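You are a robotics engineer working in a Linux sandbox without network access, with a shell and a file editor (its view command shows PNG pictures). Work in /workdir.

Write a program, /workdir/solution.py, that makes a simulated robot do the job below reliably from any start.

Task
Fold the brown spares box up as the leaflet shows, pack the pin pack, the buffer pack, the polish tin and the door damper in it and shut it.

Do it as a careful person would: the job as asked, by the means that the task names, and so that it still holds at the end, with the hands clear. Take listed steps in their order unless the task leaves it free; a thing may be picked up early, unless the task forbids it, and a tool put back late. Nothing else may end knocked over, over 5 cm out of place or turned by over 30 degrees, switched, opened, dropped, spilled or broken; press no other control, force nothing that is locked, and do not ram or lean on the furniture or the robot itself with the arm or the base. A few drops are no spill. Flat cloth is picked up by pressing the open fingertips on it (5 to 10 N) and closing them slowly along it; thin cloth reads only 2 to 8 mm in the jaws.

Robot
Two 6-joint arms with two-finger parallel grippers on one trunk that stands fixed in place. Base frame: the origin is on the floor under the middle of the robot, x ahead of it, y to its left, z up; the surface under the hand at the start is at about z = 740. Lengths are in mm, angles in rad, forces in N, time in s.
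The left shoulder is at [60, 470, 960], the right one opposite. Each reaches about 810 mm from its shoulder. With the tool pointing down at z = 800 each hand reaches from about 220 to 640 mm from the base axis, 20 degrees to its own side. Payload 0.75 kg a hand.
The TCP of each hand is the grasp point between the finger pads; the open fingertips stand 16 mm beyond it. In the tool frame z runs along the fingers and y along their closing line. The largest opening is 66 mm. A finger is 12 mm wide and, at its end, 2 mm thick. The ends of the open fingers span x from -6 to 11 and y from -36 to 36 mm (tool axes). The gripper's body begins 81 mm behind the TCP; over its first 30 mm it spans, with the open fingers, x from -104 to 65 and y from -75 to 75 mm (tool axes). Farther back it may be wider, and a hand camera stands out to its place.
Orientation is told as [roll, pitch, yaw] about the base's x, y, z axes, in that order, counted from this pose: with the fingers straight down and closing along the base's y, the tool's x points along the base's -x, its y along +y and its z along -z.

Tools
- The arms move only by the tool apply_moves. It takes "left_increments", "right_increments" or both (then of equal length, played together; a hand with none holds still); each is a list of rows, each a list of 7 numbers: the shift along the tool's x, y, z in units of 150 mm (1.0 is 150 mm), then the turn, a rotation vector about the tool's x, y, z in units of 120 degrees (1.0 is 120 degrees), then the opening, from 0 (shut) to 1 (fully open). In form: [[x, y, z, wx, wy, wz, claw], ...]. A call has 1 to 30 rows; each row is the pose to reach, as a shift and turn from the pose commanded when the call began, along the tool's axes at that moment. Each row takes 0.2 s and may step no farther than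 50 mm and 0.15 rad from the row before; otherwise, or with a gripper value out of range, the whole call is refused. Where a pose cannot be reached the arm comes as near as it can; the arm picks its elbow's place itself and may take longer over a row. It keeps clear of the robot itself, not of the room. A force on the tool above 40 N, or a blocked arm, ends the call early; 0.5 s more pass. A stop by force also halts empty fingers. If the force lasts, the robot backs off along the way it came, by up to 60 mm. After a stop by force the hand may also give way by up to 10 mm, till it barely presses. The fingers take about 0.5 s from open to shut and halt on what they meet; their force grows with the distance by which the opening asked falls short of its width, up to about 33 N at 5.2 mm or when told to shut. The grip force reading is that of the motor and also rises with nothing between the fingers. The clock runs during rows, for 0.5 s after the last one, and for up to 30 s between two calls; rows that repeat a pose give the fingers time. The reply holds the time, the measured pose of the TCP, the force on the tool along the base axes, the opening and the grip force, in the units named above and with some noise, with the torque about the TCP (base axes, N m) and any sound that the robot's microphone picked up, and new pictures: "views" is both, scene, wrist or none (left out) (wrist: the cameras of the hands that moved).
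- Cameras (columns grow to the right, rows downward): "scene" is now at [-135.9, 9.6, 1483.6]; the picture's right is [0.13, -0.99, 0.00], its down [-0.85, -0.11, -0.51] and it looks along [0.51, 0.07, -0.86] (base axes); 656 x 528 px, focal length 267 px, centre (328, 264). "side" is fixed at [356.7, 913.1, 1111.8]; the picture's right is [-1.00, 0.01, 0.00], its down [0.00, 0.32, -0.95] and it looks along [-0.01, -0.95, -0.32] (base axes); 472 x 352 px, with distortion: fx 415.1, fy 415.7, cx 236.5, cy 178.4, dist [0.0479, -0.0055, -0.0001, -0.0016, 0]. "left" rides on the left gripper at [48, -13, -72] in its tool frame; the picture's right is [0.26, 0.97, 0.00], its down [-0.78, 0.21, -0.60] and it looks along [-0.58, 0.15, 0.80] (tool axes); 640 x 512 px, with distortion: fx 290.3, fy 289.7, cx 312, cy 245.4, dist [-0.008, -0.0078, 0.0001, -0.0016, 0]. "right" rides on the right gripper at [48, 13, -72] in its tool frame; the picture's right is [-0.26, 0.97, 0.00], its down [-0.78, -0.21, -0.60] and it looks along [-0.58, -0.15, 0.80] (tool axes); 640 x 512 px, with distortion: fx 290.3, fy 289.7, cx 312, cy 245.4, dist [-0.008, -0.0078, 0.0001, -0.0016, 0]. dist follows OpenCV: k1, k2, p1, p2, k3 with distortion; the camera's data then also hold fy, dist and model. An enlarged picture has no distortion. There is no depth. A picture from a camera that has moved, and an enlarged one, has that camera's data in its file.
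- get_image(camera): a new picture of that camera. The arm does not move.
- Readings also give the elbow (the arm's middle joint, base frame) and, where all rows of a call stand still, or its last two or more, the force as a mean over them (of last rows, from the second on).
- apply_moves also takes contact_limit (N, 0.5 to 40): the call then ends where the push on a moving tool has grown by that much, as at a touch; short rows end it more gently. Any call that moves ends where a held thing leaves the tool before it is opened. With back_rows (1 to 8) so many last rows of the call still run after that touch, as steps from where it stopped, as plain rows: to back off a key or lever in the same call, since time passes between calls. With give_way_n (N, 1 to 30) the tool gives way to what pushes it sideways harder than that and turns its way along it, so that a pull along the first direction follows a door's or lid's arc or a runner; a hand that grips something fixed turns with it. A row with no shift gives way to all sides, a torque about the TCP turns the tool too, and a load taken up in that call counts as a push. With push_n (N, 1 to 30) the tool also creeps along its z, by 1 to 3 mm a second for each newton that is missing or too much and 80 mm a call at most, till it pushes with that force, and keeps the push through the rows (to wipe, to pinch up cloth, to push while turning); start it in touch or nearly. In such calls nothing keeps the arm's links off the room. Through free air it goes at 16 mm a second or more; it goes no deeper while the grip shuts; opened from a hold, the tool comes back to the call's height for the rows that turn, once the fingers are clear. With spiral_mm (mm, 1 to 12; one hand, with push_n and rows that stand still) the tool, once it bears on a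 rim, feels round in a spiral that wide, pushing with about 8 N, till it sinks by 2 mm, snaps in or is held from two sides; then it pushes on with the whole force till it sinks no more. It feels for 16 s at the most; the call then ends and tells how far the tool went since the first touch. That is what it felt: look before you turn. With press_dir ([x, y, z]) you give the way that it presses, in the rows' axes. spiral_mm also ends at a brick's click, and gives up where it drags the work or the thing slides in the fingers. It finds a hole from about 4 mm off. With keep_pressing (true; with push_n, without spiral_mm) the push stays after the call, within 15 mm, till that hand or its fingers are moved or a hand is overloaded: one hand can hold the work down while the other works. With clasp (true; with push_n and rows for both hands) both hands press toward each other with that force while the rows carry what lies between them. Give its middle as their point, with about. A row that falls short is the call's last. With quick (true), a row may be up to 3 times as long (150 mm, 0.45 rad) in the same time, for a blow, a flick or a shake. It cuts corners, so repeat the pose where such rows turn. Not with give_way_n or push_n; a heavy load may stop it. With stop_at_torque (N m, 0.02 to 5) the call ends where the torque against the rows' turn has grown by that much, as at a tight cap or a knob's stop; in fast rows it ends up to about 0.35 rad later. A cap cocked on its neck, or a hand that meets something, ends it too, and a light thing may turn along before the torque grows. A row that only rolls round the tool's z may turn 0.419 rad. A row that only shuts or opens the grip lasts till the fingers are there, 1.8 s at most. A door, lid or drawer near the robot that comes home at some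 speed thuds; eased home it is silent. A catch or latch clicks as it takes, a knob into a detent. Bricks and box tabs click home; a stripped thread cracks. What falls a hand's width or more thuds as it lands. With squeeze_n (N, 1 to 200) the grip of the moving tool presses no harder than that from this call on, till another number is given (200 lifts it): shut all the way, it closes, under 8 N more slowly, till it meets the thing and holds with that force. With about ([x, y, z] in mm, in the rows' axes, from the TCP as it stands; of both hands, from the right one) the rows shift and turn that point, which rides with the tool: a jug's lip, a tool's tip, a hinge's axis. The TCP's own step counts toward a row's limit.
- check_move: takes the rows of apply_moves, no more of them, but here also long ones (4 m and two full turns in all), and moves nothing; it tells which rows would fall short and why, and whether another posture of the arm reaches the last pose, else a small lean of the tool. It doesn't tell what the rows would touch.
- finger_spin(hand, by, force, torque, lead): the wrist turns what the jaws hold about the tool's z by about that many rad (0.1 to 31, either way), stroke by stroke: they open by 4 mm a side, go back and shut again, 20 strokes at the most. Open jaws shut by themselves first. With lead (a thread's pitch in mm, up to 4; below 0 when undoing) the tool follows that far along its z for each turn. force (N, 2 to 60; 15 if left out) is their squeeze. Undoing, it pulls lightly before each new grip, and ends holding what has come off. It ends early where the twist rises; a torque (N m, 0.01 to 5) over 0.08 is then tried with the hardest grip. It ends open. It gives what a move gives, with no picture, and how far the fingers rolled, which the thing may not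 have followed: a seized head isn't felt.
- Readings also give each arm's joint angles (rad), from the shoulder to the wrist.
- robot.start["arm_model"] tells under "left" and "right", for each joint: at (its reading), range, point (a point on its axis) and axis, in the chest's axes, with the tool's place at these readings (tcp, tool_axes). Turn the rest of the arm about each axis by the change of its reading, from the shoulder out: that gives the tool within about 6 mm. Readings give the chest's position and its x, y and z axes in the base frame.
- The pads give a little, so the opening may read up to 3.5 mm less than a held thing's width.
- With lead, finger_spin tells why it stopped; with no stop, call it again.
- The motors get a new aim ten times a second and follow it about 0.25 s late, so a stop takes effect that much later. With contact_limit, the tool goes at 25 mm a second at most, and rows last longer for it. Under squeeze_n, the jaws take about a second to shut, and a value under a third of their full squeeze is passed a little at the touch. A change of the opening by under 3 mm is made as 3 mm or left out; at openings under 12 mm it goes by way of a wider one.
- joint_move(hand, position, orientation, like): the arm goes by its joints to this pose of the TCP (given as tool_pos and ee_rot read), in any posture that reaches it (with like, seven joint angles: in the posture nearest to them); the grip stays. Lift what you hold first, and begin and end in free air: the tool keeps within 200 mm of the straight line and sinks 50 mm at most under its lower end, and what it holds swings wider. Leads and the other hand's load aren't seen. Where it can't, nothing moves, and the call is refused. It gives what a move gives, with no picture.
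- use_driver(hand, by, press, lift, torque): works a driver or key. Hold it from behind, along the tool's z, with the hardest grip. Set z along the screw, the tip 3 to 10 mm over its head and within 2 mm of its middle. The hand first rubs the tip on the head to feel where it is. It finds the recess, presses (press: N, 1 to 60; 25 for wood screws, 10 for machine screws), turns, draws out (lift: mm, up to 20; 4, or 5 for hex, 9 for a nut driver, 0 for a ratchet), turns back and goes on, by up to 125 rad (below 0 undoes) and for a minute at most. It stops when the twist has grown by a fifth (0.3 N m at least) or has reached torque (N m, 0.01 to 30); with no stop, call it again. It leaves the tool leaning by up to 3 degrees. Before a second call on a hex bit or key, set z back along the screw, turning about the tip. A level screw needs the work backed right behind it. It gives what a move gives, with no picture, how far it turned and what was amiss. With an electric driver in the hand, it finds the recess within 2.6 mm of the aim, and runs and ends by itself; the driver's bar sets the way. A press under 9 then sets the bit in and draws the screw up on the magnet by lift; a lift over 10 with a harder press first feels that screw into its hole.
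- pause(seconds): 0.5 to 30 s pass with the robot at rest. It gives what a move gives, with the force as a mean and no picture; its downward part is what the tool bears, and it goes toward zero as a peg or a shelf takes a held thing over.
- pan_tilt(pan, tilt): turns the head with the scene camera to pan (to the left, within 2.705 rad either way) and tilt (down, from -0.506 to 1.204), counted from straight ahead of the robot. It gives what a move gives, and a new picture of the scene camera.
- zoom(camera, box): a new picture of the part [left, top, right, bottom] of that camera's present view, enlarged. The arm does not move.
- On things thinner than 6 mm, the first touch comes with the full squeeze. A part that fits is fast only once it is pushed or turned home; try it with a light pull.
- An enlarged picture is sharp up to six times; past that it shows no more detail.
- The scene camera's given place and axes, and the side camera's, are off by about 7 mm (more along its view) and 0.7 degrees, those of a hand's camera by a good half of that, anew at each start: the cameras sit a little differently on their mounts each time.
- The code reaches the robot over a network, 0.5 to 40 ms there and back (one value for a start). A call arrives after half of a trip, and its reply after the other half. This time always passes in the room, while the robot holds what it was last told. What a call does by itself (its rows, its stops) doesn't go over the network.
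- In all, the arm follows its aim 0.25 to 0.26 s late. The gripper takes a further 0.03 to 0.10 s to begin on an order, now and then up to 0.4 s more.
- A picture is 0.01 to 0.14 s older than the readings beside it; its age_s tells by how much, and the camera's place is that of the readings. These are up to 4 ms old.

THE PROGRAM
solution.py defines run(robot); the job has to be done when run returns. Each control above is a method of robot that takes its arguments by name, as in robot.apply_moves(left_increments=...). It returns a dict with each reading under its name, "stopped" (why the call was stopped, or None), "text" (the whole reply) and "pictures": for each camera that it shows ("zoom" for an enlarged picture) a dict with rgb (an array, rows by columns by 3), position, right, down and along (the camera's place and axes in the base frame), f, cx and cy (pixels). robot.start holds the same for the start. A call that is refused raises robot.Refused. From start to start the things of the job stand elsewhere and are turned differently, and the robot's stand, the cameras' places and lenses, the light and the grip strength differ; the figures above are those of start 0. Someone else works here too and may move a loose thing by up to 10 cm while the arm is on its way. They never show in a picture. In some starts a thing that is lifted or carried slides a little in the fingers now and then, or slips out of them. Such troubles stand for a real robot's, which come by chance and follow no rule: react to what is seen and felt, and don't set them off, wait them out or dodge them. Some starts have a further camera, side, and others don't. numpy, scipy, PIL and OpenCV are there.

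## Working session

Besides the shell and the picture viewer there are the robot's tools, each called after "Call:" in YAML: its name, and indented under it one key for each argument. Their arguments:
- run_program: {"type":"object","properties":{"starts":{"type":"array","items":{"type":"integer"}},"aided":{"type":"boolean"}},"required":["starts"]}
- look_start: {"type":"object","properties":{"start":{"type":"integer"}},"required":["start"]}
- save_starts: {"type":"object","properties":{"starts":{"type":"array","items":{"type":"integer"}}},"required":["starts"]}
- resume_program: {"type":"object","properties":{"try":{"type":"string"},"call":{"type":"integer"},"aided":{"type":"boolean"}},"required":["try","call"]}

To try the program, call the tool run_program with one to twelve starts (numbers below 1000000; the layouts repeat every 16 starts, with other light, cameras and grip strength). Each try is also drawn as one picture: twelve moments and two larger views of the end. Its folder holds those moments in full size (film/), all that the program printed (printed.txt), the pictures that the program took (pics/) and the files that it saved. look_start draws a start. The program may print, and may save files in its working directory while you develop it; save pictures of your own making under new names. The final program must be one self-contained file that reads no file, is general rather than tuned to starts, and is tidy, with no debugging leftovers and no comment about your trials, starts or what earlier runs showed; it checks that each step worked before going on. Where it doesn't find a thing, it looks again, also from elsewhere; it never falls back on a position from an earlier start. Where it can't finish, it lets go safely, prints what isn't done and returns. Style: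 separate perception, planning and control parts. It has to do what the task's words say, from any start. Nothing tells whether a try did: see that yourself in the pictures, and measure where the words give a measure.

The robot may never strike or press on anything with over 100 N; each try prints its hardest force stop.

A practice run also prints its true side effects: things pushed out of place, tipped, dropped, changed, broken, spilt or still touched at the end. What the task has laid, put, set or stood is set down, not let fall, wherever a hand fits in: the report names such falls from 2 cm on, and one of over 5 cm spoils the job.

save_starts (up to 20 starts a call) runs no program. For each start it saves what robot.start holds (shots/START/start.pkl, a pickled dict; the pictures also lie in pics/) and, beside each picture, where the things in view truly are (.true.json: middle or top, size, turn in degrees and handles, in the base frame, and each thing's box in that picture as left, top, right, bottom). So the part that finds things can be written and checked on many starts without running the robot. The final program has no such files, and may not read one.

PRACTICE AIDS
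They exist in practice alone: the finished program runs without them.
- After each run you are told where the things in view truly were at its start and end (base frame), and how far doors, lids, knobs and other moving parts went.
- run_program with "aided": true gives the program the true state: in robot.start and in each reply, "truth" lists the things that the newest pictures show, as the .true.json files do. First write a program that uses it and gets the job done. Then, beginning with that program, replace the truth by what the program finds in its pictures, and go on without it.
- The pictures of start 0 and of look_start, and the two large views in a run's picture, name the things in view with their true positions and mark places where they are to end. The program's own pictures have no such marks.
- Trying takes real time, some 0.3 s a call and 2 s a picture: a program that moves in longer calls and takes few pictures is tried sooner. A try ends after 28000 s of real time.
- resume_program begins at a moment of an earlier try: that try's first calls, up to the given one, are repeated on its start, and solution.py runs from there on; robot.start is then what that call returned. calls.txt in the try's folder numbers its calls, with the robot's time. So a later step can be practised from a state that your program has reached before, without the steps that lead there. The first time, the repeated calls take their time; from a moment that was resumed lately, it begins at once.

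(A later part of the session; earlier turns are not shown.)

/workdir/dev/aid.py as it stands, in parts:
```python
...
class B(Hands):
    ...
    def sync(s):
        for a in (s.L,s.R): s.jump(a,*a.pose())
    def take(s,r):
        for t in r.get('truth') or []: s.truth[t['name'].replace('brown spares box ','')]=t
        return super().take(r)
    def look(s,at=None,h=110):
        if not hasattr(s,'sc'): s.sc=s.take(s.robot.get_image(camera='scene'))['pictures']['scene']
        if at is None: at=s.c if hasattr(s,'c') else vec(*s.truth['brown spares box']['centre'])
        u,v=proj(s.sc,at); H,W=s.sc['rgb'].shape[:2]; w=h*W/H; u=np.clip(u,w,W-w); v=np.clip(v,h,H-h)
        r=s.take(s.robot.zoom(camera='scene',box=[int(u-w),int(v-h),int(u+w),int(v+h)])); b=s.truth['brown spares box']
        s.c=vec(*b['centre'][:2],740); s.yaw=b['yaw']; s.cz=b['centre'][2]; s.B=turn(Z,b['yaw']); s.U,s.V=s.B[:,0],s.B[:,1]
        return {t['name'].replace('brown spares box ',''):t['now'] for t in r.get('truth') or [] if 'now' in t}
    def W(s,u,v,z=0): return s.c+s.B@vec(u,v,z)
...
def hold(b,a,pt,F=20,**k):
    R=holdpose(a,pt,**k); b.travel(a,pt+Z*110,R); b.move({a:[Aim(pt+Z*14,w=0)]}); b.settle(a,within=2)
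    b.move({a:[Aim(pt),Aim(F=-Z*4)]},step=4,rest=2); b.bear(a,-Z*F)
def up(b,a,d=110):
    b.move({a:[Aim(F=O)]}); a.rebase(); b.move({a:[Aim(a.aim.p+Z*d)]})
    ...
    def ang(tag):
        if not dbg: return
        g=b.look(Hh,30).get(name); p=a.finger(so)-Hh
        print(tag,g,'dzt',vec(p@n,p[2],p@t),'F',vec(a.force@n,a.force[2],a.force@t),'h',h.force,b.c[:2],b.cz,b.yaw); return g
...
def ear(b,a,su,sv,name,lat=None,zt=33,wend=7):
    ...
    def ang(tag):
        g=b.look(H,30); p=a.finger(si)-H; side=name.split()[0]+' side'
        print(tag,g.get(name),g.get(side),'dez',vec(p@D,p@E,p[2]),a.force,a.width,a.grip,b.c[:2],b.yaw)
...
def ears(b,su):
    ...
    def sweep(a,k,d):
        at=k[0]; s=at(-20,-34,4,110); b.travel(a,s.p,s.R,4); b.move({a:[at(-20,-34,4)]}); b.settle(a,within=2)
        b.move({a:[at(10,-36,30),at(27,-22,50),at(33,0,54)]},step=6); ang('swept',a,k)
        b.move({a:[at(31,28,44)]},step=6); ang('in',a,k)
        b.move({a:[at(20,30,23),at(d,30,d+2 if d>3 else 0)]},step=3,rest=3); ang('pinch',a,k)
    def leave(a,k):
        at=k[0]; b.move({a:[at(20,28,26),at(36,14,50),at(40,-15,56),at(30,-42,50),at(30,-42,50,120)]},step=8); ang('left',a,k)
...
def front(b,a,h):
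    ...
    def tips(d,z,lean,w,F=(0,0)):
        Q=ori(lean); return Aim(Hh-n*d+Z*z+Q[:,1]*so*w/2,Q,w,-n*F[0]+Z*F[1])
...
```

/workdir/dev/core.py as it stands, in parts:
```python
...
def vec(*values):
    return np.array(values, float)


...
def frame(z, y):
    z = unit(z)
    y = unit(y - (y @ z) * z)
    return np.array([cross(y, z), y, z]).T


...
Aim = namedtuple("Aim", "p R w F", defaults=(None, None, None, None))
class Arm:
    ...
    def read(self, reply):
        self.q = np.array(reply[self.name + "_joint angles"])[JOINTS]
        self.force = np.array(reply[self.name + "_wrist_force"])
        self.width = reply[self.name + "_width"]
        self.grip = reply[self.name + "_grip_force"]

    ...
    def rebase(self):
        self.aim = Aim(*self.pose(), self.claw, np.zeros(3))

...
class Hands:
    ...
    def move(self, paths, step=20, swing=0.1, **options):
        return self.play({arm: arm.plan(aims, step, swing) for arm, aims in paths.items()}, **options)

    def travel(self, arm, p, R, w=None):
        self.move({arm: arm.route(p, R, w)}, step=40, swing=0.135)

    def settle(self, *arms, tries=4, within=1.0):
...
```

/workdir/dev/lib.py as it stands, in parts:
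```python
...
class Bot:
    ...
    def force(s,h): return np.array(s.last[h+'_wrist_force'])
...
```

```bash
cd /workdir; cat dev/aid.py; cat solution.py
```

```text
from core import *
import pickle
np.set_printoptions(precision=1,suppress=True,linewidth=200)
CAL11={'left':[8.6,-6.8,11.6,0,-21.9,-50],'right':[8.2,2.7,6.4,-14.8,-16.5,0]}
def proj(p,Xw):
    d=np.array(Xw)-p['position']; z=d@p['along']
    return p['cx']+p['f']*(d@p['right'])/z, p['cy']+p.get('fy',p['f'])*(d@p['down'])/z
class B(Hands):
    def __init__(s,robot,cal=CAL11):
        super().__init__(robot); s.truth={}; s.take(robot.start); s.L,s.R=s.left,s.right
        for a in (s.L,s.R): a.offset=np.array(cal[a.name])/1000; a.rebase()
    def sync(s):
        for a in (s.L,s.R): s.jump(a,*a.pose())
    def take(s,r):
        for t in r.get('truth') or []: s.truth[t['name'].replace('brown spares box ','')]=t
        return super().take(r)
    def look(s,at=None,h=110):
        if not hasattr(s,'sc'): s.sc=s.take(s.robot.get_image(camera='scene'))['pictures']['scene']
        if at is None: at=s.c if hasattr(s,'c') else vec(*s.truth['brown spares box']['centre'])
        u,v=proj(s.sc,at); H,W=s.sc['rgb'].shape[:2]; w=h*W/H; u=np.clip(u,w,W-w); v=np.clip(v,h,H-h)
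        r=s.take(s.robot.zoom(camera='scene',box=[int(u-w),int(v-h),int(u+w),int(v+h)])); b=s.truth['brown spares box']
        s.c=vec(*b['centre'][:2],740); s.yaw=b['yaw']; s.cz=b['centre'][2]; s.B=turn(Z,b['yaw']); s.U,s.V=s.B[:,0],s.B[:,1]
        return {t['name'].replace('brown spares box ',''):t['now'] for t in r.get('truth') or [] if 'now' in t}
    def W(s,u,v,z=0): return s.c+s.B@vec(u,v,z)
    def loc(s,p): return s.B.T@(p-s.c)
def reach(a,p,R): return np.linalg.norm(p-R@TIP-R@Z*200-a.shoulder)
def dirv(n,th): t=np.radians(th); return n*np.cos(t)+Z*np.sin(t)
O=np.zeros(3)
def holdpose(a,pt,tmin=25,d=None):
    d=level(pt-a.shoulder if d is None else d)
    for t in range(tmin,48):
        R=frame(d*tan(t)-Z,cross(Z,d))
        if reach(a,pt,R)<580: break
    return R
def hold(b,a,pt,F=20,**k):
    R=holdpose(a,pt,**k); b.travel(a,pt+Z*110,R); b.move({a:[Aim(pt+Z*14,w=0)]}); b.settle(a,within=2)
    b.move({a:[Aim(pt),Aim(F=-Z*4)]},step=4,rest=2); b.bear(a,-Z*F)
def up(b,a,d=110):
    b.move({a:[Aim(F=O)]}); a.rebase(); b.move({a:[Aim(a.aim.p+Z*d)]})
def crease(b,a,h,name,Hh,n,L,ysign,P=16,lean=6,lat=0,T=6,top=170,dbg=True,strokes=1):
    t=cross(Z,n); y=n*np.sign(n@ysign); so=np.sign(y@n); t=t*np.sign(t@(Hh-a.shoulder))
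    ori=lambda lat: frame(-Z-n*tan(lean)+t*tan(lat),y)
    while reach(a,Hh+n*(L-25),ori(lat))>582: lat+=1
    R=ori(lat)
    at=lambda d,z,w=66: Hh+n*d+Z*z-R[:,1]*so*w/2
    def ang(tag):
        if not dbg: return
        g=b.look(Hh,30).get(name); p=a.finger(so)-Hh
        print(tag,g,'dzt',vec(p@n,p[2],p@t),'F',vec(a.force@n,a.force[2],a.force@t),'h',h.force,b.c[:2],b.cz,b.yaw); return g
    F0=h.aim.F
    def arc(r,th,w=66,f=0):
        x=np.radians(th); return Aim(at(r*np.cos(x),r*np.sin(x),w),w=w,F=dirv(n,th+90)*f)
    b.travel(a,at(L+5,110),R); b.move({a:[Aim(at(L+5,12),w=66)]})
    for k in range(strokes+1):
        b.settle(a)
        b.move({a:[Aim(at(L+5,-1.5)),Aim(F=-Z*3)]},step=4,rest=2); b.bear(a,-Z*5,tries=2); z0=a.aim.p[2]-at(0,0)[2]
        b.move({a:[Aim(at(L,z0)),Aim(F=-Z*4-n*P)],h:[Aim(F=F0+n*P*.3),Aim(F=F0+n*P*.6)]},step=3,rest=2); ang('in')
        L1=(a.finger(so)-Hh)@n
        if k<strokes:
            b.move({a:[Aim(at(L1-L+L*np.cos(np.radians(th)),z0+L*np.sin(np.radians(th))),F=-n*P+Z*fz) for th,fz in ((0,1),(8,2),(16,1),(24,0),(32,-1))]},step=3); ang('first')
            b.move({a:[Aim(F=O)],h:[Aim(F=F0)]}); a.rebase()
            b.move({a:[Aim(a.aim.p+Z*8),Aim(at(L+9,L*.7)),Aim(at(L+5,12))]},step=10); ang('off')
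    b.move({a:[Aim(at(L1-L+L*d,z0+L*z),F=-n*P*f) for d,z,f in ((1,0,1),(.95,.25,.9),(.83,.5,.8),(.62,.68,.6),(.35,.8,.45))]},step=3); ang('60')
    r=L-8; f=T*L/r
    b.move({a:[arc(r,90,f=f),arc(r,112,50,f=f)],h:[Aim(F=F0+n*f*.6)]},step=5); ang('112')
    def now(): p=a.finger(so)-Hh; return np.degrees(np.arctan2(p[2],p@n))%360+1
    for i in range(8):
        th=now()
        if th>top-3 or np.linalg.norm(a.force)>27: break
        th2=min(top,th+14)
        if i and th<last+8: f=min(f+4,22)
        last=th
        b.move({a:[arc(r,th2,40,f)],h:[Aim(F=F0+n*min(12,f*.7*np.sin(np.radians(th))))]},step=5,rest=2); ang('push %.0f'%f)
    b.take(b.robot.pause(seconds=6))
    b.move({a:[arc(r,th,40) for th in (150,125,100,80,60) if th<top],h:[Aim(F=F0)]},step=6); ang('back')
    up(b,a); ang('end')
def shift(b,c1,yaw1,spots,F=9):
    c1=vec(*c1[:2],740); dy=(yaw1-b.yaw+180)%360-180; paths={}; c0=b.c; B0=b.B
    at=lambda uv,f: c0+(c1-c0)*f+turn(Z,dy*f)@B0@vec(*uv,1.3)
    for a,uv in spots.items():
        far=max((at(uv,0),at(uv,1)),key=lambda p:np.linalg.norm(p-a.shoulder)); R=holdpose(a,far,tmin=5)
        b.travel(a,at(uv,0)+Z*110,R)
    b.move({a:[Aim(at(uv,0)+Z*14,w=0)] for a,uv in spots.items()}); b.settle(*spots,within=2)
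    b.move({a:[Aim(at(uv,0)),Aim(F=-Z*3)] for a,uv in spots.items()},step=4,rest=2)
    for a in spots: b.bear(a,-Z*F)
    n=int(max(np.linalg.norm(at(uv,1)-at(uv,0)) for uv in spots.values())/8)+1
    for a,uv in spots.items():
        e=a.aim.p-at(uv,0)
        paths[a]=[Aim(at(uv,i/n)+e,F=F*(.55*unit(at(uv,i/n+.01)-at(uv,i/n))-Z)) for i in range(n+1)]
    b.move(paths,step=10,rest=2); print('drag',[(a.pose()[0]-a.aim.p,a.force) for a in spots])
    b.move({a:[Aim(F=O)] for a in spots})
    for a in spots: a.rebase()
    b.move({a:[Aim(a.aim.p+Z*110)] for a in spots}); b.look(); print('shifted',b.c,b.yaw)
def ear(b,a,su,sv,name,lat=None,zt=33,wend=7):
    # su: which side (+1 near), sv: +1 back, -1 front
    D=-b.U*su; E=-b.V*sv; H=b.W(96.5*su,78.2*sv); y=D*np.sign(D@X); si=np.sign(y@D)
    ori=lambda lat: frame(-Z+E*tan(lat),y)
    lat=0
    while reach(a,H+D*15+E*24+Z*zt,ori(lat))>580: lat+=1
    R=ori(lat)
    at=lambda d,e,w,z=zt,F=O: Aim(H+D*(d-w/2)+E*e+Z*z,R,w,F)
    def ang(tag):
        g=b.look(H,30); p=a.finger(si)-H; side=name.split()[0]+' side'
        print(tag,g.get(name),g.get(side),'dez',vec(p@D,p@E,p[2]),a.force,a.width,a.grip,b.c[:2],b.yaw)
    s=at(-24,-38,4,110); b.travel(a,s.p,R,4); b.move({a:[at(-24,-38,4)]}); b.settle(a,within=2)
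    b.move({a:[at(8,-40,30),at(27,-27,52),at(33,-5,56)]},step=6); ang('lat %d'%lat)
    b.move({a:[at(31,22,46)]},step=6); ang('in')
    b.move({a:[at(20,24,23),at(wend-2,24,wend)]},step=3,rest=3); ang('pinch')
    b.take(b.robot.pause(seconds=6))
    b.move({a:[at(20,22,24),at(36,10,50),at(40,-20,56),at(30,-45,50)]},step=6); ang('back')
    b.move({a:[at(30,-45,50,120)]})
def ears(b,su):
    D=-b.U*su; side=('right' if su>0 else 'left')
    def kit(a,sv):
        E=-b.V*sv; H=b.W(96.5*su,78.2*sv); y=D*np.sign(D@X)*sv; lat=22
        ori=lambda lat: frame(-Z+E*tan(lat),y)
        while reach(a,H+D*15+E*24+Z*30,ori(lat))>580: lat+=1
        R=ori(lat); print('lat',lat)
        return (lambda d,e,w,z=30,F=O: Aim(H+D*(d-w/2)+E*e+Z*z,R,w,F)),H,E,np.sign(y@D)
    def ang(tag,a,k):
        g=b.look(k[1],30); p=a.finger(k[3])-k[1]
        print(tag,g.get(side+' front ear'),g.get(side+' back ear'),g.get(side+' side'),'dez',vec(p@D,p@k[2],p[2]),a.force,a.width,a.grip,b.c[:2],b.yaw)
    def sweep(a,k,d):
        at=k[0]; s=at(-20,-34,4,110); b.travel(a,s.p,s.R,4); b.move({a:[at(-20,-34,4)]}); b.settle(a,within=2)
        b.move({a:[at(10,-36,30),at(27,-22,50),at(33,0,54)]},step=6); ang('swept',a,k)
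        b.move({a:[at(31,28,44)]},step=6); ang('in',a,k)
        b.move({a:[at(20,30,23),at(d,30,d+2 if d>3 else 0)]},step=3,rest=3); ang('pinch',a,k)
    def leave(a,k):
        at=k[0]; b.move({a:[at(20,28,26),at(36,14,50),at(40,-15,56),at(30,-42,50),at(30,-42,50,120)]},step=8); ang('left',a,k)
    kl,kr=kit(b.L,-1),kit(b.R,1)
    s=kl[0](-20,-34,4,110); b.travel(b.L,s.p,s.R,4)
    s=kr[0](15,30,40,110); b.travel(b.R,s.p,s.R,40); b.move({b.R:[kr[0](15,30,40,25)]}); b.settle(b.R); b.move({b.R:[kr[0](0,30,0,25)]},rest=3); ang('grip',b.R,kr)
    sweep(b.L,kl,2)
    b.move({b.R:[kr[0](12,30,24,25),kr[0](12,20,24,110)]})
    sweep(b.R,kr,17); b.take(b.robot.pause(seconds=6)); leave(b.R,kr); leave(b.L,kl)
def front(b,a,h):
    n=-b.V; Hh=b.W(0,-81.5); L=107; P=14; y=n*np.sign(n@Y); so=np.sign(y@n); F0=h.aim.F
    ori=lambda lean: frame(-Z-n*tan(lean),y)
    R=ori(12)
    at=lambda d,z,w=66: Hh+n*d+Z*z-R[:,1]*so*w/2
    def ang(tag):
        g=b.look(Hh+Z*30,22); p=a.finger(so)-Hh; q=a.finger(-so)-Hh
        print(tag,[g.get(k) for k in ('front wall','wall top','inner wall','left front ear','right front ear','left side','right side')],'out',vec(-p@n,p[2]),'in',vec(-q@n,q[2]),'F',vec(a.force@n,a.force[2]),a.grip,b.c[:2],b.yaw)
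    b.travel(a,at(L+5,110),R); b.move({a:[Aim(at(L+5,12),w=66)]})
    for k in range(2):
        b.settle(a)
        b.move({a:[Aim(at(L+5,-1.5)),Aim(F=-Z*3)]},step=4,rest=2); b.bear(a,-Z*5,tries=2); z0=a.aim.p[2]-at(0,0)[2]
        b.move({a:[Aim(at(L,z0)),Aim(F=-Z*4-n*P)],h:[Aim(F=F0+n*P*.3),Aim(F=F0+n*P*.6)]},step=3,rest=2)
        L1=(a.finger(so)-Hh)@n
        if k==0:
            b.move({a:[Aim(at(L1-L+L*np.cos(np.radians(th)),z0+L*np.sin(np.radians(th))),F=-n*P+Z*fz) for th,fz in ((0,1),(8,2),(16,1),(24,0),(30,-1))]},step=4); ang('first')
            b.move({a:[Aim(F=O)],h:[Aim(F=F0)]}); a.rebase()
            b.move({a:[Aim(a.aim.p+Z*8),Aim(at(L+9,L*.6)),Aim(at(L+5,12))]},step=10); P=10
    b.move({a:[Aim(at(L1-L+L*d,z0+L*z),F=-n*P*f) for d,z,f in ((1,0,1),(.95,.25,.9),(.83,.5,.8),(.62,.68,.6),(.35,.8,.45),(.1,.85,.4))]},step=5); ang('raised')
    b.move({a:[Aim(at(100,85),F=O)],h:[Aim(F=F0)]}); ang('released')
    def tips(d,z,lean,w,F=(0,0)):
        Q=ori(lean); return Aim(Hh-n*d+Z*z+Q[:,1]*so*w/2,Q,w,-n*F[0]+Z*F[1])
    b.move({a:[Aim(at(100,125)),tips(-100,125,23,30),tips(-100,60,23,30)]})
    b.move({a:[tips(-70,66,23,40,(2,2)),tips(-40,86,23,50,(3,2)),tips(-2,95,23,60,(4,0))]},step=6); ang('upright')
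    for t in ((14,92,23,60,(7,-2)),(28,85,23,60,(6,-5)),(38,72,23,60,(4,-7)),(42,57,23,56,(2,-8)),(40,42,18,45,(0,-8)),(33,28,11,36,(0,-6)),(22,20,5,23,(0,-3)),(12,18,0,12,(0,0))):
        b.move({a:[tips(*t)]},step=4,rest=1); ang(t[:2])
    b.move({a:[Aim(Hh-n*3.3+Z*18,w=0)]},rest=4); ang('shut'); print(b.last['text'][-300:])
    b.move({a:[Aim(w=40)]},rest=2); ang('open'); up(b,a)
import sys; sys.path.insert(0,'/workdir/dev')
from aid import *
def run(robot):
    b=B(robot); b.sync(); b.look()
    hold(b,b.R,b.W(0,35,1.3),F=18,d=b.V*-1)
    try: front(b,b.L,b.R)
    except Blocked: up(b,b.L)
    b.travel(b.L,vec(380,200,900),frame(-Z,Y))
    up(b,b.R); b.travel(b.R,vec(380,-300,900),frame(-Z,X)); print(b.look(h=45))
```

```bash
cd /workdir; cat runs/030_start11/printed.txt; ls runs/030_start11 runs/030_start11/film runs/030_start11/pics | head -80; cat dev/model.py; ls pics | head -30
```

```text
first [23.4, 20.8, 12.3, 103.5, 103.2, 79.6, 81.7] out [-78.3  59.2] in [-14.2  74.7] F [ 2.9 -2.3] 0.1 [411. -79.] 178.0
raised [78.4, 13.7, 5.9, 103.5, 103.2, 79.6, 81.7] out [-7.6 90.9] in [ 56.1 104.4] F [15.9  0.9] 0.1 [411. -78.] 178.0
released [36.9, 7.5, 1.2, 103.5, 103.2, 79.6, 81.7] out [-98.4  83.7] in [-34.   98.3] F [-3.7 -1.1] 0.0 [411. -78.] 178.0
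upright [85.9, 11.2, 4.1, 103.5, 103.2, 79.6, 81.7] out [-55.5  72.2] in [ 0.4 95.9] F [4.  1.1] 0.2 [411. -78.] 178.0
(14, 92) [93.0, 16.3, 7.6, 106.4, 112.7, 79.5, 81.4] out [-37.8  67.5] in [17.8 91.3] F [6.5 1.3] 0.0 [411. -78.] 178.0
(28, 85) [94.4, 30.0, 13.0, 118.1, 127.8, 78.6, 80.9] out [-25.   59.5] in [31.  83.4] F [5.5 4. ] 0.0 [411. -78.] 178.0
(38, 72) [93.9, 56.4, 13.0, 113.5, 121.6, 78.8, 80.7] out [-15.9  42.8] in [40.4 66.8] F [2.9 6. ] 0.0 [411. -78.] 178.0
(42, 57) [94.2, 51.3, 29.3, 115.8, 123.6, 80.6, 80.4] out [-7.4 39.1] in [42.4 60.2] F [16.7 19.7] 0.0 [411. -78.] 178.0
(40, 42) [93.9, 49.7, 34.6, 116.3, 121.8, 81.3, 80.7] out [ 1.3 44.3] in [43.3 58.7] F [17.3 26.6] 0.1 [412. -79.] 178.0
(33, 28) [92.7, 44.8, 45.6, 114.9, 120.5, 82.3, 82.2] out [ 3.4 48.5] in [39.1 57.1] F [23.1 25.9] 3.3 [415. -81.] 177.0
STOPPED stopped in row 2 (left hand): the force on the tool passed its limit at 40 N (the readings are from after the stop) (hand on the other arm); the commanded pose is now the measured one
{'lid': -0.0, 'lid flap': 0.0, 'right lid wing': 0.2, 'inner wall': 21.8, 'right back ear': 90.0, 'back wall': 0.0, 'wall top': 26.9, 'left lid wing': 0.1, 'left back ear': 91.1, 'front wall': 53.0}
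runs/030_start11:
calls.txt
film
film.png
pics
printed.txt
solution.py

runs/030_start11/film:
00_182s.png
01_193s.png
02_216s.png
03_231s.png
04_245s.png
05_258s.png
06_291s.png
07_291s.png
08_308s.png
09_325s.png
10_365s.png
11_370s.png

runs/030_start11/pics:
256_zoom.json
256_zoom.png
260_scene.json
260_scene.png
261_zoom.json
261_zoom.png
274_zoom.json
274_zoom.png
288_zoom.json
288_zoom.png
290_zoom.json
290_zoom.png
294_zoom.json
294_zoom.png
296_zoom.json
296_zoom.png
298_zoom.json
298_zoom.png
300_zoom.json
300_zoom.png
302_zoom.json
302_zoom.png
304_zoom.json
304_zoom.png
306_zoom.json
306_zoom.png
315_zoom.json
315_zoom.png
import numpy as np, cv2
from kin import axrot, rv
from scipy.spatial.transform import Rotation as Rot
T=2.7
def mirror(pts): return [(-u,v) for u,v in pts]
def flip(pts): return [(u,-v) for u,v in pts]
EAR=[(99.6,78.6),(145.6,78.6),(145.6,118.3),(135.6,137.3),(99.6,137.3)]
SIDE=[(96.5,-78.6),(147.4,-78.6),(147.4,78.6),(96.5,78.6)]
WING=[(92.3,138.8),(99.8,140.4),(108.7,146),(117.8,155.8),(126.7,169.2),(135,186.2),(135,263),(92.3,279)]
def sym(pts): return pts+mirror(pts)[::-1]
PANELS={ # name: parent, hinge point, outward dir, polygon
 'base':(None,None,None,sym([(96.5,-81.5),(96.5,81.6)])),
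 'right side':('base',(96.5,0),(1,0),SIDE),
 'left side':('base',(-96.5,0),(-1,0),mirror(SIDE)),
 'right back ear':('right side',(0,78.2),(0,1),EAR),
 'left back ear':('left side',(0,78.2),(0,1),mirror(EAR)),
 'right front ear':('right side',(0,-78.2),(0,-1),flip(EAR)),
 'left front ear':('left side',(0,-78.2),(0,-1),flip(mirror(EAR))),
 'front wall':('base',(0,-81.5),(0,-1),sym([(97.5,-132.6),(97.5,-81.5)])),
 'wall top':('front wall',(0,-132.6),(0,-1),sym([(93.5,-139.2),(93.5,-132.6)])),
 'inner wall':('wall top',(0,-139.2),(0,-1),sym([(35.5,-188.5),(37.5,-191.5),(68.5,-191.5),(70.5,-188.5),(90.5,-188.5),(93.5,-139.2)])),
 'back wall':('base',(0,81.6),(0,1),sym([(96.3,81.6),(96.3,132.6)])),
 'lid':('back wall',(0,132.6),(0,1),sym([(92.3,132.6),(92.3,285.4)])),
 'right lid wing':('lid',(92.3,0),(1,0),WING),
 'left lid wing':('lid',(-92.3,0),(-1,0),mirror(WING)),
 'lid flap':('lid',(0,285.4),(0,1),sym([(87.5,285.4),(76,328)])),
}
SLOT=[(35,-77.5),(71,-77.5),(71,-73),(35,-73)]
def flat_mask(s=4):
    m=np.zeros((int(560*s),int(320*s)),np.uint8)
    f=lambda P:np.round(((np.array(P)+[160,210])*s-0.5)*16).astype(np.int32)
    for n,(_,_,_,P) in PANELS.items(): cv2.fillPoly(m,[f(P)],255,shift=4)
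    for P in (SLOT,mirror(SLOT)): cv2.fillPoly(m,[f(P)],0,shift=4)
    return m
def flat_samples(step=4):
    m=flat_mask(); out=[]
    polys=[(n,P,1) for n,(_,_,_,P) in PANELS.items()]+[('slotr',SLOT,-1),('slotl',mirror(SLOT),-1)]
    for n,P,sg in polys:
        P=np.array(P,float); area=np.sum(P[:,0]*np.roll(P[:,1],-1)-P[:,1]*np.roll(P[:,0],-1))
        for k,(a,b) in enumerate(zip(P,np.roll(P,-1,0))):
            L=np.linalg.norm(b-a); t=(b-a)/L; nn=np.array([t[1],-t[0]])*np.sign(area)*sg
            if L<6: continue
            for d in np.linspace(2.5,L-2.5,max(1,int(L/step))):
                p=a+t*d
                free=0
                for o in (1,2,3,4,6,9,14,20,30,45):
                    q=((p+nn*o+[160,210])*4).astype(int)
                    if 0<=q[0]<m.shape[1] and 0<=q[1]<m.shape[0] and m[q[1],q[0]]: break
                    free=o
                if free>=1: out.append((*p,*nn,free,n,k))
    return np.array([o[:5] for o in out],float),[o[5:] for o in out]
def project(cam,Pc):
    x=Pc[...,0]/Pc[...,2];y=Pc[...,1]/Pc[...,2]
    d=cam.get('dist')
    if d is not None:
        r2=np.minimum(x*x+y*y,3); k=1+d[0]*r2+d[1]*r2*r2
        x,y=x*k+2*d[2]*x*y+d[3]*(r2+2*x*x), y*k+d[2]*(r2+2*y*y)+2*d[3]*x*y
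    return np.stack([cam['cx']+cam['f']*x,cam['cy']+cam.get('fy',cam['f'])*y],-1)
def campose(cam): return Rot.from_matrix(np.array([cam['right'],cam['down'],cam['along']]).T).as_matrix(),np.array(cam['position'])
def sample(img,q):
    q=(q-0.5).astype(np.float32)
    return cv2.remap(img,q[...,0],q[...,1],cv2.INTER_LINEAR,borderMode=cv2.BORDER_CONSTANT,borderValue=np.nan)
def feature(cam):
    im=cv2.GaussianBlur(cam['rgb'].astype(np.float32),(0,0),0.7)
    f=im[...,0]-im[...,2]
    dark=(im.max(2)<60).astype(np.uint8)
    dark=cv2.dilate(cv2.morphologyEx(dark,cv2.MORPH_OPEN,np.ones((11,11),np.uint8)),np.ones((9,9),np.uint8))
    f[dark>0]=np.nan
    return f
S,SN=flat_samples()
def fit_flat(cam,R,t,ranges=(40,30,20,12,8,5,4,3,3)):
    """R,t: box frame -> camera frame"""
    f=feature(cam); P=np.c_[S[:,:2],np.full(len(S),T)]; N=np.c_[S[:,2:4],np.zeros(len(S))]
    for rg in ranges:
        Pc=P@R.T+t; q=project(cam,Pc); tn=project(cam,(P+np.c_[-N[:,1],N[:,0],N[:,2]])@R.T+t)-q; nn=project(cam,(P+N)@R.T+t)-q
        n=np.c_[tn[:,1],-tn[:,0]]/np.linalg.norm(tn,axis=1)[:,None]; sc=np.sum(n*nn,1); n*=np.sign(sc)[:,None]
        o=np.arange(-rg-2,rg+2.01,0.5); prof=sample(f,q[:,None]+n[:,None]*o[None,:,None])
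        g=np.nan_to_num(prof[:,:-4]-prof[:,4:]); oo=o[2:-2]
        k=np.argmax(g[:,1:-1]*(1-0.3*np.abs(oo[1:-1])/rg),1)+1; i=np.arange(len(k)); a,b,c=g[i,k-1],g[i,k],g[i,k+1]
        d=oo[k]+0.25*np.clip((a-c)/np.minimum(a-2*b+c,-1e-3),-2,2)
        ok=(b>14)&(Pc[:,2]>30)&(S[:,4]*np.abs(sc)>(rg if rg>8 else 4))&(a>0)&(c>0)
        tgt=np.sum(q*n,1)+d
        for it in range(4):
            Pc=P@R.T+t; q=project(cam,Pc); r=tgt-np.sum(q*n,1)
            Jp=np.stack([np.sum((project(cam,Pc+e*0.01)-q)*n,1)*100 for e in np.eye(3)],1)
            c0=np.array([0,0,100.]); J=np.c_[Jp,np.cross(Pc-c0,Jp)]
            w=ok/(1+(r/(rg/4))**2)**(1 if it==0 else 2)
            H=J.T@(J*w[:,None]); x=np.linalg.solve(H+np.diag([1,1,1,1e4,1e4,1e4])*rg*0.02,J.T@(w*r))
            Q=Rot.from_rotvec(x[3:]).as_matrix(); R=Q@R; t=Q@(t-c0)+c0+x[:3]
    good=ok&(np.abs(r)<1.5)
    return R,t,dict(r=r/np.abs(sc),good=good,ok=ok,q=q,H=H,rms=np.sqrt(np.mean(r[good]**2)),sc=sc)
```

View /workdir/start0/pics/000_scene.png

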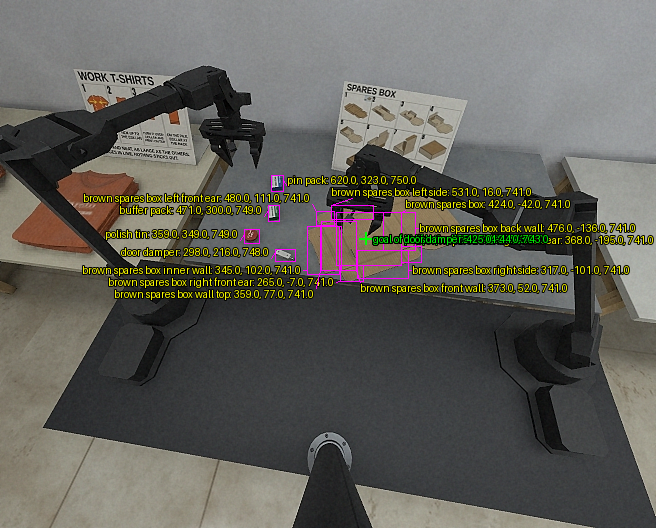

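```bash
cd /workdir
python3 - <<'E'
s=open('dev/aid.py').read()
i=s.index('def ear(b'); j=s.index('def ears(b')
s=s[:i]+s[j:]
old=s[s.index("    sweep(b.L,kl,2)"):s.index("def front(")]
new='''    sweep(b.L,kl,24); b.take(b.robot.pause(seconds=4)); at=kl[0]
    b.move({b.L:[at(28,28,36),at(30,28,42,72),at(15,36,34,72),at(15,36,34,32)]},step=8); b.settle(b.L); b.move({b.L:[at(0,36,0,32)]},rest=3); ang('regrip',b.L,kl)
    b.move({b.R:[kr[0](12,30,24,25),kr[0](12,20,24,110)]})
    sweep(b.R,kr,17); b.take(b.robot.pause(seconds=4)); at=kr[0]
    b.move({b.R:[at(26,28,36),at(28,26,42,110)]},step=10); at=kl[0]; b.move({b.L:[at(12,36,24,32),at(12,30,24,110)]}); ang('done',b.L,kl)
'''
s=s.replace(old,new)
i=s.index("    def leave(a,k):"); j=s.index("    kl,kr=kit")
s=s[:i]+s[j:]
s=s.replace("b.move({a:[at(20,30,23),at(d,30,d+2 if d>3 else 0)]},step=3,rest=3)","b.move({a:[at(d+3,30,d+6),at(d,30,d+2)]},step=3,rest=3)")
s=s.replace("; ang('swept',a,k)","").replace("; print('lat',lat)","")
open('dev/aid.py','w').write(s)
E
cat runs/029_start11/solution.py; cat runs/029_start11/printed.txt
cat > solution.py <<'E'
import sys; sys.path.insert(0,'/workdir/dev')
from aid import *
def run(robot):
    b=B(robot); b.sync(); b.look()
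    ears(b,1); b.look(); ears(b,-1)
    b.travel(b.L,vec(380,200,900),frame(-Z,Y))
    b.travel(b.R,vec(380,-300,900),frame(-Z,X)); print(b.look(h=45))
E
```

```text
import sys; sys.path.insert(0,'/workdir/dev')
from aid import *
def run(robot):
    b=B(robot); b.sync(); b.look()
    b.travel(b.R,vec(380,-300,900),frame(-Z,X))
    ears(b,1); b.look(); ears(b,-1)
    b.travel(b.L,vec(380,200,900),frame(-Z,-X))
    b.travel(b.R,vec(380,-300,900),frame(-Z,X)); print(b.look(h=45))
lat 22
lat 22
grip -0.9 -0.9 89.6 dez [ 0.5 29.2 24.6] [-2.9 -2.   1.6] 1.8 32.7 [408. -75.] 179.0
swept 101.0 -0.9 89.9 dez [32.2 -2.4 26.6] [-2.4  5.1  0.9] 52.6 0.3 [411. -77.] 178.0
in 143.3 -0.9 89.9 dez [31.1 27.  27.5] [-1.2  5.4  1.1] 45.5 0.1 [410. -76.] 179.0
pinch 172.0 -0.9 89.8 dez [ 8.1 30.  29.5] [ 3.7 -4.6  0.3] 6.6 32.8 [409. -75.] 179.0
swept 172.0 103.0 89.6 dez [32.1 -1.  29.1] [-2.5 -3.1  0.9] 52.8 0.5 [407. -75.] 179.0
in 172.0 138.9 89.4 dez [30.6 27.4 30.3] [-3.1 -4.1  1.1] 45.8 0.1 [407. -76.] 179.0
pinch 172.0 157.6 89.3 dez [15.8 29.2 30.6] [ 3.   1.8 -0.3] 19.4 0.5 [406. -76.] 179.0
left 172.0 90.5 88.5 dez [ 30.1 -43.1 118.6] [-0.4 -1.2 -2.9] 51.5 0.0 [406. -78.] 178.0
left 103.7 90.4 81.8 dez [ 31.4 -43.7 119. ] [ 0.6  0.1 -4. ] 51.5 0.0 [405. -79.] 178.0
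lat 31
lat 22
grip -1.1 -1.1 89.2 dez [ 2.9 31.8 25.2] [5.8 3.7 0.5] 1.8 33.4 [403. -76.] 178.0
swept 97.5 -1.1 89.7 dez [32.7 -3.5 26.6] [-7.5  5.8  2.3] 54.1 0.8 [402. -77.] 179.0
in 138.8 -1.1 89.6 dez [32.2 25.6 26.4] [-7.5  6.9  0.4] 44.2 0.2 [403. -77.] 178.0
pinch 172.0 -1.1 89.4 dez [ 7.1 28.2 26.6] [-8.7  7.2  1.9] 6.8 6.6 [404. -77.] 178.0
swept 172.0 88.3 89.5 dez [32.8 -3.4 27.8] [-4.6 -4.1  1.3] 52.8 0.0 [405. -70.] 175.0
in 172.0 134.3 89.4 dez [31.2 26.6 29.4] [-4.8 -3.2  1.2] 42.9 0.1 [406. -74.] 178.0
pinch 172.0 154.0 89.3 dez [15.4 29.3 27.9] [-5.  -3.1  1. ] 19.1 0.4 [407. -77.] 179.0
left 172.0 91.3 89.3 dez [ 31.2 -44.6 120.2] [ 0.6  0.  -2.9] 51.3 0.0 [407. -77.] 179.0
left 103.7 91.2 79.6 dez [ 28.8 -43.  120.3] [-0.1 -0.3 -2.8] 49.7 0.0 [409. -80.] 178.0
{'lid': 0.0, 'lid flap': 0.0, 'right lid wing': 0.2, 'right back ear': 90.0, 'back wall': -0.0, 'inner wall': 0.0, 'left lid wing': 0.1, 'left back ear': 91.2, 'wall top': -0.1, 'front wall': 0.5}
```

Call:
resume_program:
  try: "027_start11"
  call: 145
  aided: true

```text
start 11: the program ran to its end; ended at 299 s after 85 calls; force stops 0; side effects: none; picture: runs/031_start11/film.png
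truly, at the start (base frame, mm): brown spares box middle [359.0, 10.0, 741.0], turned 178.0 degrees; pin pack middle [294.0, 256.0, 750.0], turned 78.0 degrees; brown spares box inside top [359.0, 9.0, 743.0], turned 178.0 degrees; buffer pack middle [474.0, 258.0, 749.0], turned 151.0 degrees; polish tin middle [575.0, 207.0, 749.0], turned -77.0 degrees; door damper middle [378.0, 284.0, 748.0], turned -62.0 degrees; brown spares box back wall middle [356.0, -97.0, 741.0], turned to -0.0 degrees (shut 90.0, open 0.0); brown spares box right side middle [237.0, 14.0, 741.0], turned to 0.0 degrees (shut 90.0, open 0.0); brown spares box front wall middle [362.0, 118.0, 741.0], turned to -0.0 degrees (shut 90.0, open 0.0); brown spares box left side middle [481.0, 7.0, 741.0], turned to 0.0 degrees (shut 90.0, open 0.0); brown spares box right back ear middle [234.0, -93.0, 741.0], turned to 0.0 degrees (shut 90.0, open 0.0); brown spares box wall top middle [363.0, 146.0, 741.0], turned to -0.0 degrees (shut 90.0, open 0.0); brown spares box left back ear middle [478.0, -100.0, 741.0], turned to 0.0 degrees (shut 90.0, open 0.0); brown spares box right front ear middle [240.0, 121.0, 741.0], turned to -0.0 degrees (shut 90.0, open 0.0); brown spares box left front ear middle [484.0, 114.0, 741.0], turned to -0.0 degrees (shut 90.0, open 0.0); brown spares box inner wall middle [363.0, 175.0, 741.0], turned to -0.0 degrees (shut 90.0, open 0.0)
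truly, at the end (base frame, mm): brown spares box middle [404.0, -68.0, 742.0], turned 180.0 degrees; pin pack middle [294.0, 256.0, 750.0], turned 78.0 degrees; brown spares box inside top [404.0, -70.0, 743.0], turned 180.0 degrees; buffer pack middle [474.0, 258.0, 749.0], turned 151.0 degrees; polish tin middle [575.0, 207.0, 749.0], turned -77.0 degrees; door damper middle [378.0, 284.0, 748.0], turned -62.0 degrees; brown spares box lid middle [402.0, -278.0, 741.0], turned to -0.0 degrees (shut 90.0, open 0.0); brown spares box lid flap middle [402.0, -375.0, 742.0], turned to 0.0 degrees (shut 90.0, open 0.0); brown spares box right lid wing middle [291.0, -280.0, 742.0], turned to 0.1 degrees (shut 90.0, open 0.0); brown spares box inner wall middle [406.0, 96.0, 743.0], turned to 0.1 degrees (shut 90.0, open 0.0); brown spares box back wall middle [403.0, -176.0, 741.0], turned to -0.0 degrees (shut 90.0, open 0.0); brown spares box wall top middle [405.0, 68.0, 742.0], turned to -0.1 degrees (shut 90.0, open 0.0); brown spares box right back ear middle [332.0, -143.0, 770.0], turned to 95.3 degrees (shut 90.0, open 0.0); brown spares box left lid wing middle [514.0, -282.0, 742.0], turned to 0.0 degrees (shut 90.0, open 0.0); brown spares box left back ear middle [476.0, -145.0, 771.0], turned to 93.9 degrees (shut 90.0, open 0.0); brown spares box front wall middle [405.0, 39.0, 742.0], turned to 0.9 degrees (shut 90.0, open 0.0)
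truly, parts that move: brown spares box back wall turns from 90 (shut) to 0 (open) degrees: -0 at the start, -1.7 to 0.1 on the way, -0 at the end; brown spares box right side turns from 90 (shut) to 0 (open) degrees: 0 at the start, 0 to 89.9 on the way, 83.2 at the end; brown spares box front wall turns from 90 (shut) to 0 (open) degrees: -0 at the start, -0 to 2 on the way, 0.9 at the end; brown spares box left side turns from 90 (shut) to 0 (open) degrees: 0 at the start, 0 to 90.4 on the way, 81.1 at the end; brown spares box right back ear turns from 90 (shut) to 0 (open) degrees: 0 at the start, -0.9 to 164.2 on the way, 95.3 at the end; brown spares box wall top turns from 90 (shut) to 0 (open) degrees: -0 at the start, -0.1 to -0 on the way, -0.1 at the end; brown spares box left back ear turns from 90 (shut) to 0 (open) degrees: 0 at the start, -1.2 to 161.4 on the way, 93.9 at the end; brown spares box right front ear turns from 90 (shut) to 0 (open) degrees: -0 at the start, -0.9 to 152.4 on the way, 88.4 at the end
grip -0.9 -0.9 89.6 dez [ 0.6 28.5 24.7] [-3.2 -2.3  1.5] 1.8 33.4 [407. -75.] 180.0
in 140.9 -0.9 89.9 dez [31.7 26.  27. ] [-2.   5.3  0.6] 43.8 0.2 [410. -76.] 179.0
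pinch 151.7 -0.9 89.9 dez [24.6 31.2 31.6] [ 3.3 -3.8 -2.3] 26.4 0.3 [409. -76.] 179.0
regrip 88.6 -0.9 89.8 dez [ 1.9 35.3 32.9] [-2.8  6.3  2.2] 1.8 32.5 [408. -73.] 180.0
in 88.6 141.4 89.7 dez [31.6 26.9 29.5] [-1.2 -3.1  1. ] 45.5 0.5 [409. -73.] -179.0
pinch 88.6 164.2 89.6 dez [14.1 28.7 29.1] [ 0.8  1.8 -3. ] 18.7 0.5 [409. -73.] -180.0
done 88.6 95.5 83.2 dez [ 12.2  30.7 109.8] [-0.7  0.2 -2.2] 23.8 0.1 [409. -74.] -180.0
grip -1.1 -1.2 90.0 dez [-0.6 30.1 25. ] [ 6.2  3.6 -0.1] 1.8 32.9 [412. -73.] 180.0
in 135.7 -1.2 90.2 dez [31.5 26.  27.3] [-7.8  7.7  1.4] 45.8 0.0 [410. -74.] -179.0
pinch 147.5 -1.2 90.1 dez [24.3 31.6 28.8] [-4.1  4.4  1.2] 26.0 0.1 [410. -73.] -180.0
regrip 72.3 -1.2 90.3 dez [ 2.3 33.3 27.8] [ 8.6 -8.4 10.9] 1.8 33.5 [408. -73.] -179.0
in 72.3 140.1 89.7 dez [31.1 26.4 28.2] [-4.4 -4.2 -0.6] 42.9 0.2 [405. -68.] 179.0
pinch 72.3 160.3 89.6 dez [18.3 29.2 27.4] [-6.8 -1.8  0.7] 19.1 0.7 [405. -68.] 179.0
done 72.3 93.9 81.1 dez [ 12.   31.1 111. ] [ 0.5  0.  -3. ] 23.8 0.0 [404. -68.] 180.0
{'lid': -0.0, 'lid flap': 0.0, 'right lid wing': 0.1, 'inner wall': 0.1, 'back wall': -0.0, 'wall top': -0.1, 'right back ear': 95.3, 'left lid wing': 0.0, 'left back ear': 93.9, 'front wall': 0.9}
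```

```bash
cd /workdir; tail -1 runs/031_start11/calls.txt
python3 - <<'E'
s=open('dev/aid.py').read()
i=s.index("    b.move({a:[tips(-70,66")
s=s[:i]+'''    b.move({a:[tips(-70,66,23,40,(2,2)),tips(-40,86,23,50,(3,2))]},step=6); ang('70')
    b.move({a:[tips(-2,95,23,60,(4,0))]},step=6); ang('upright')
    for t in path:
        b.move({a:[tips(*t)]},step=4,rest=1); ang(t[:2])
        if b.last and abs(a.force[2])>24: return
    b.move({a:[Aim(Hh-n*3.3+Z*18,w=0)]},rest=4); print(b.last['text'][-200:]); ang('shut')
    b.move({a:[Aim(w=40)]},rest=2); ang('open')
'''
s=s.replace("def front(b,a,h):","def front(b,a,h,path):").replace("; ang('first')\n            b.move({a:[Aim(F=O)],h:[Aim(F=F0)]}); a.rebase()\n            b.move({a:[Aim(a.aim.p+Z*8),Aim(at(L+9,L*.6))","\n            b.move({a:[Aim(F=O)],h:[Aim(F=F0)]}); a.rebase()\n            b.move({a:[Aim(a.aim.p+Z*8),Aim(at(L+9,L*.6))")
s=s.replace("""print(tag,[g.get(k) for k in ('front wall','wall top','inner wall','left front ear','right front ear','left side','right side')],'out',vec(-p@n,p[2]),'in',vec(-q@n,q[2]),'F',vec(a.force@n,a.force[2]),a.grip,b.c[:2],b.yaw)""",
"""print(tag,*[round(g.get(k,-99)) for k in ('front wall','wall top','inner wall','left front ear','right front ear','left side','right side')],'o',*vec(-p@n,p[2]).round().astype(int),'i',*vec(-q@n,q[2]).round().astype(int),'F',*vec(a.force@n,a.force[2],a.grip).round().astype(int),b.c[1],b.cz)""")
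open('dev/aid.py','w').write(s)
E
cat > solution.py <<'E'
import sys; sys.path.insert(0,'/workdir/dev')
from aid import *
def run(robot):
    b=B(robot); b.sync(); b.look()
    hold(b,b.R,b.W(0,52,1.3),F=18,d=b.V*-1,tmin=42)
    path=((14,92,23,60,(6,-2)),(27,84,23,60,(5,-5)),(33,74,20,64,(2,-6)),(35,63,16,66,(-1,-7)),(36,52,12,66,(-2,-7)),(34,42,8,56,(-3,-7)),(31,33,4,44,(-4,-6)),(25,25,0,32,(-3,-4)),(17,20,0,22,(-2,-2)),(12,18,0,15,(0,0)))
    try: front(b,b.L,b.R,path)
    except Blocked: pass
    up(b,b.L)
    b.travel(b.L,vec(380,200,900),frame(-Z,Y))
    up(b,b.R); b.travel(b.R,vec(380,-300,900),frame(-Z,X)); print(b.look(h=45))
E
```

```text
230 298.7 s zoom
```

Call:
resume_program:
  try: "031_start11"
  call: 230
  aided: true

```text
start 11: the program ran to its end; ended at 386 s after 69 calls; force stops 0; side effects: none; picture: runs/032_start11/film.png
truly, at the start (base frame, mm): brown spares box middle [359.0, 10.0, 741.0], turned 178.0 degrees; pin pack middle [294.0, 256.0, 750.0], turned 78.0 degrees; brown spares box inside top [359.0, 9.0, 743.0], turned 178.0 degrees; buffer pack middle [474.0, 258.0, 749.0], turned 151.0 degrees; polish tin middle [575.0, 207.0, 749.0], turned -77.0 degrees; door damper middle [378.0, 284.0, 748.0], turned -62.0 degrees; brown spares box back wall middle [356.0, -97.0, 741.0], turned to -0.0 degrees (shut 90.0, open 0.0); brown spares box right side middle [237.0, 14.0, 741.0], turned to 0.0 degrees (shut 90.0, open 0.0); brown spares box front wall middle [362.0, 118.0, 741.0], turned to -0.0 degrees (shut 90.0, open 0.0); brown spares box left side middle [481.0, 7.0, 741.0], turned to 0.0 degrees (shut 90.0, open 0.0); brown spares box right back ear middle [234.0, -93.0, 741.0], turned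 to 0.0 degrees (shut 90.0, open 0.0); brown spares box wall top middle [363.0, 146.0, 741.0], turned to -0.0 degrees (shut 90.0, open 0.0); brown spares box left back ear middle [478.0, -100.0, 741.0], turned to 0.0 degrees (shut 90.0, open 0.0); brown spares box right front ear middle [240.0, 121.0, 741.0], turned to -0.0 degrees (shut 90.0, open 0.0); brown spares box left front ear middle [484.0, 114.0, 741.0], turned to -0.0 degrees (shut 90.0, open 0.0); brown spares box inner wall middle [363.0, 175.0, 741.0], turned to -0.0 degrees (shut 90.0, open 0.0)
truly, at the end (base frame, mm): brown spares box middle [406.0, -66.0, 742.0], turned 179.0 degrees; pin pack middle [294.0, 256.0, 750.0], turned 78.0 degrees; brown spares box inside top [406.0, -67.0, 743.0], turned 179.0 degrees; buffer pack middle [474.0, 258.0, 749.0], turned 151.0 degrees; polish tin middle [575.0, 207.0, 749.0], turned -77.0 degrees; door damper middle [378.0, 284.0, 748.0], turned -62.0 degrees; brown spares box lid middle [404.0, -275.0, 742.0], turned to -0.0 degrees (shut 90.0, open 0.0); brown spares box lid flap middle [403.0, -372.0, 742.0], turned to 0.0 degrees (shut 90.0, open 0.0); brown spares box right lid wing middle [292.0, -277.0, 742.0], turned to 0.1 degrees (shut 90.0, open 0.0); brown spares box wall top middle [407.0, 47.0, 784.0], turned to 53.1 degrees (shut 90.0, open 0.0); brown spares box inner wall middle [407.0, 27.0, 803.0], turned to 38.3 degrees (shut 90.0, open 0.0); brown spares box back wall middle [405.0, -173.0, 742.0], turned to 0.0 degrees (shut 90.0, open 0.0); brown spares box right back ear middle [334.0, -141.0, 770.0], turned to 95.3 degrees (shut 90.0, open 0.0); brown spares box left lid wing middle [516.0, -279.0, 742.0], turned to 0.0 degrees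 (shut 90.0, open 0.0); brown spares box front wall middle [407.0, 32.0, 761.0], turned to 50.7 degrees (shut 90.0, open 0.0); brown spares box left back ear middle [478.0, -143.0, 771.0], turned to 93.8 degrees (shut 90.0, open 0.0)
truly, parts that move: brown spares box back wall turns from 90 (shut) to 0 (open) degrees: -0 at the start, -1.7 to 0.2 on the way, 0 at the end; brown spares box right side turns from 90 (shut) to 0 (open) degrees: 0 at the start, 0 to 90 on the way, 83.2 at the end; brown spares box front wall turns from 90 (shut) to 0 (open) degrees: -0 at the start, -0 to 92.1 on the way, 50.7 at the end; brown spares box left side turns from 90 (shut) to 0 (open) degrees: 0 at the start, 0 to 91.6 on the way, 81 at the end; brown spares box right back ear turns from 90 (shut) to 0 (open) degrees: 0 at the start, -0.9 to 164.2 on the way, 95.3 at the end; brown spares box wall top turns from 90 (shut) to 0 (open) degrees: -0 at the start, -0.1 to 97.1 on the way, 53.1 at the end; brown spares box left back ear turns from 90 (shut) to 0 (open) degrees: 0 at the start, -1.2 to 161.4 on the way, 93.8 at the end; brown spares box right front ear turns from 90 (shut) to 0 (open) degrees: -0 at the start, -0.9 to 152.4 on the way, 88.1 at the end
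raised 82 14 6 87 88 77 83 o -3 90 i 62 105 F 8 0 0 -65.0 741.0
released 38 8 1 86 88 77 83 o -100 86 i -35 101 F -3 -2 0 -65.0 741.0
70 65 10 3 86 88 77 83 o -83 69 i -37 89 F 4 0 0 -65.0 741.0
upright 87 11 4 89 89 77 83 o -54 73 i 1 96 F 5 0 0 -66.0 741.0
(14, 92) 92 17 8 96 101 77 83 o -38 69 i 16 92 F 6 2 0 -66.0 741.0
(27, 84) 92 34 13 99 106 77 83 o -24 59 i 31 83 F 5 5 1 -66.0 741.0
(33, 74) 91 54 13 104 98 80 83 o -25 48 i 35 69 F 3 6 2 -66.0 741.0
(35, 63) 86 82 15 102 93 88 88 o -30 36 i 34 53 F 3 6 0 -66.0 741.0
(36, 52) 86 91 16 99 91 92 90 o -30 34 i 34 47 F 5 11 0 -66.0 741.0
(34, 42) 86 89 21 98 91 92 90 o -21 37 i 34 45 F 9 16 0 -66.0 741.0
(31, 33) 86 85 33 97 90 92 89 o -11 38 i 33 41 F 8 19 0 -66.0 741.0
(25, 25) 89 97 57 90 90 90 90 o -9 19 i 23 19 F 4 4 1 -66.0 741.0
(17, 20) 89 97 62 90 90 90 90 o -3 18 i 20 18 F -12 0 2 -66.0 741.0
(12, 18) 89 90 72 90 90 90 90 o -2 19 i 18 19 F -3 0 30 -66.0 742.0
nts allow a turn about the tool's z of: [4.014, -2.094]
chest position: [-0.0, 0.0, 960.0]
chest axes: [[1.0, 0.0, 0.0002], [0.0, 1.0, -0.0001], [-0.0002, 0.0001, 1.0]]
head pan, tilt: [-0.056, 1.044]
shut 89 86 78 90 90 90 90 o -2 19 i 17 19 F -9 1 25 -66.0 742.0
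open 88 84 66 89 89 89 89 o -14 20 i 27 20 F -8 -2 1 -66.0 741.0
{'lid': -0.0, 'lid flap': 0.0, 'right lid wing': 0.1, 'wall top': 53.1, 'inner wall': 38.3, 'back wall': 0.0, 'right back ear': 95.3, 'left lid wing': 0.0, 'front wall': 50.7, 'left back ear': 93.8}
```

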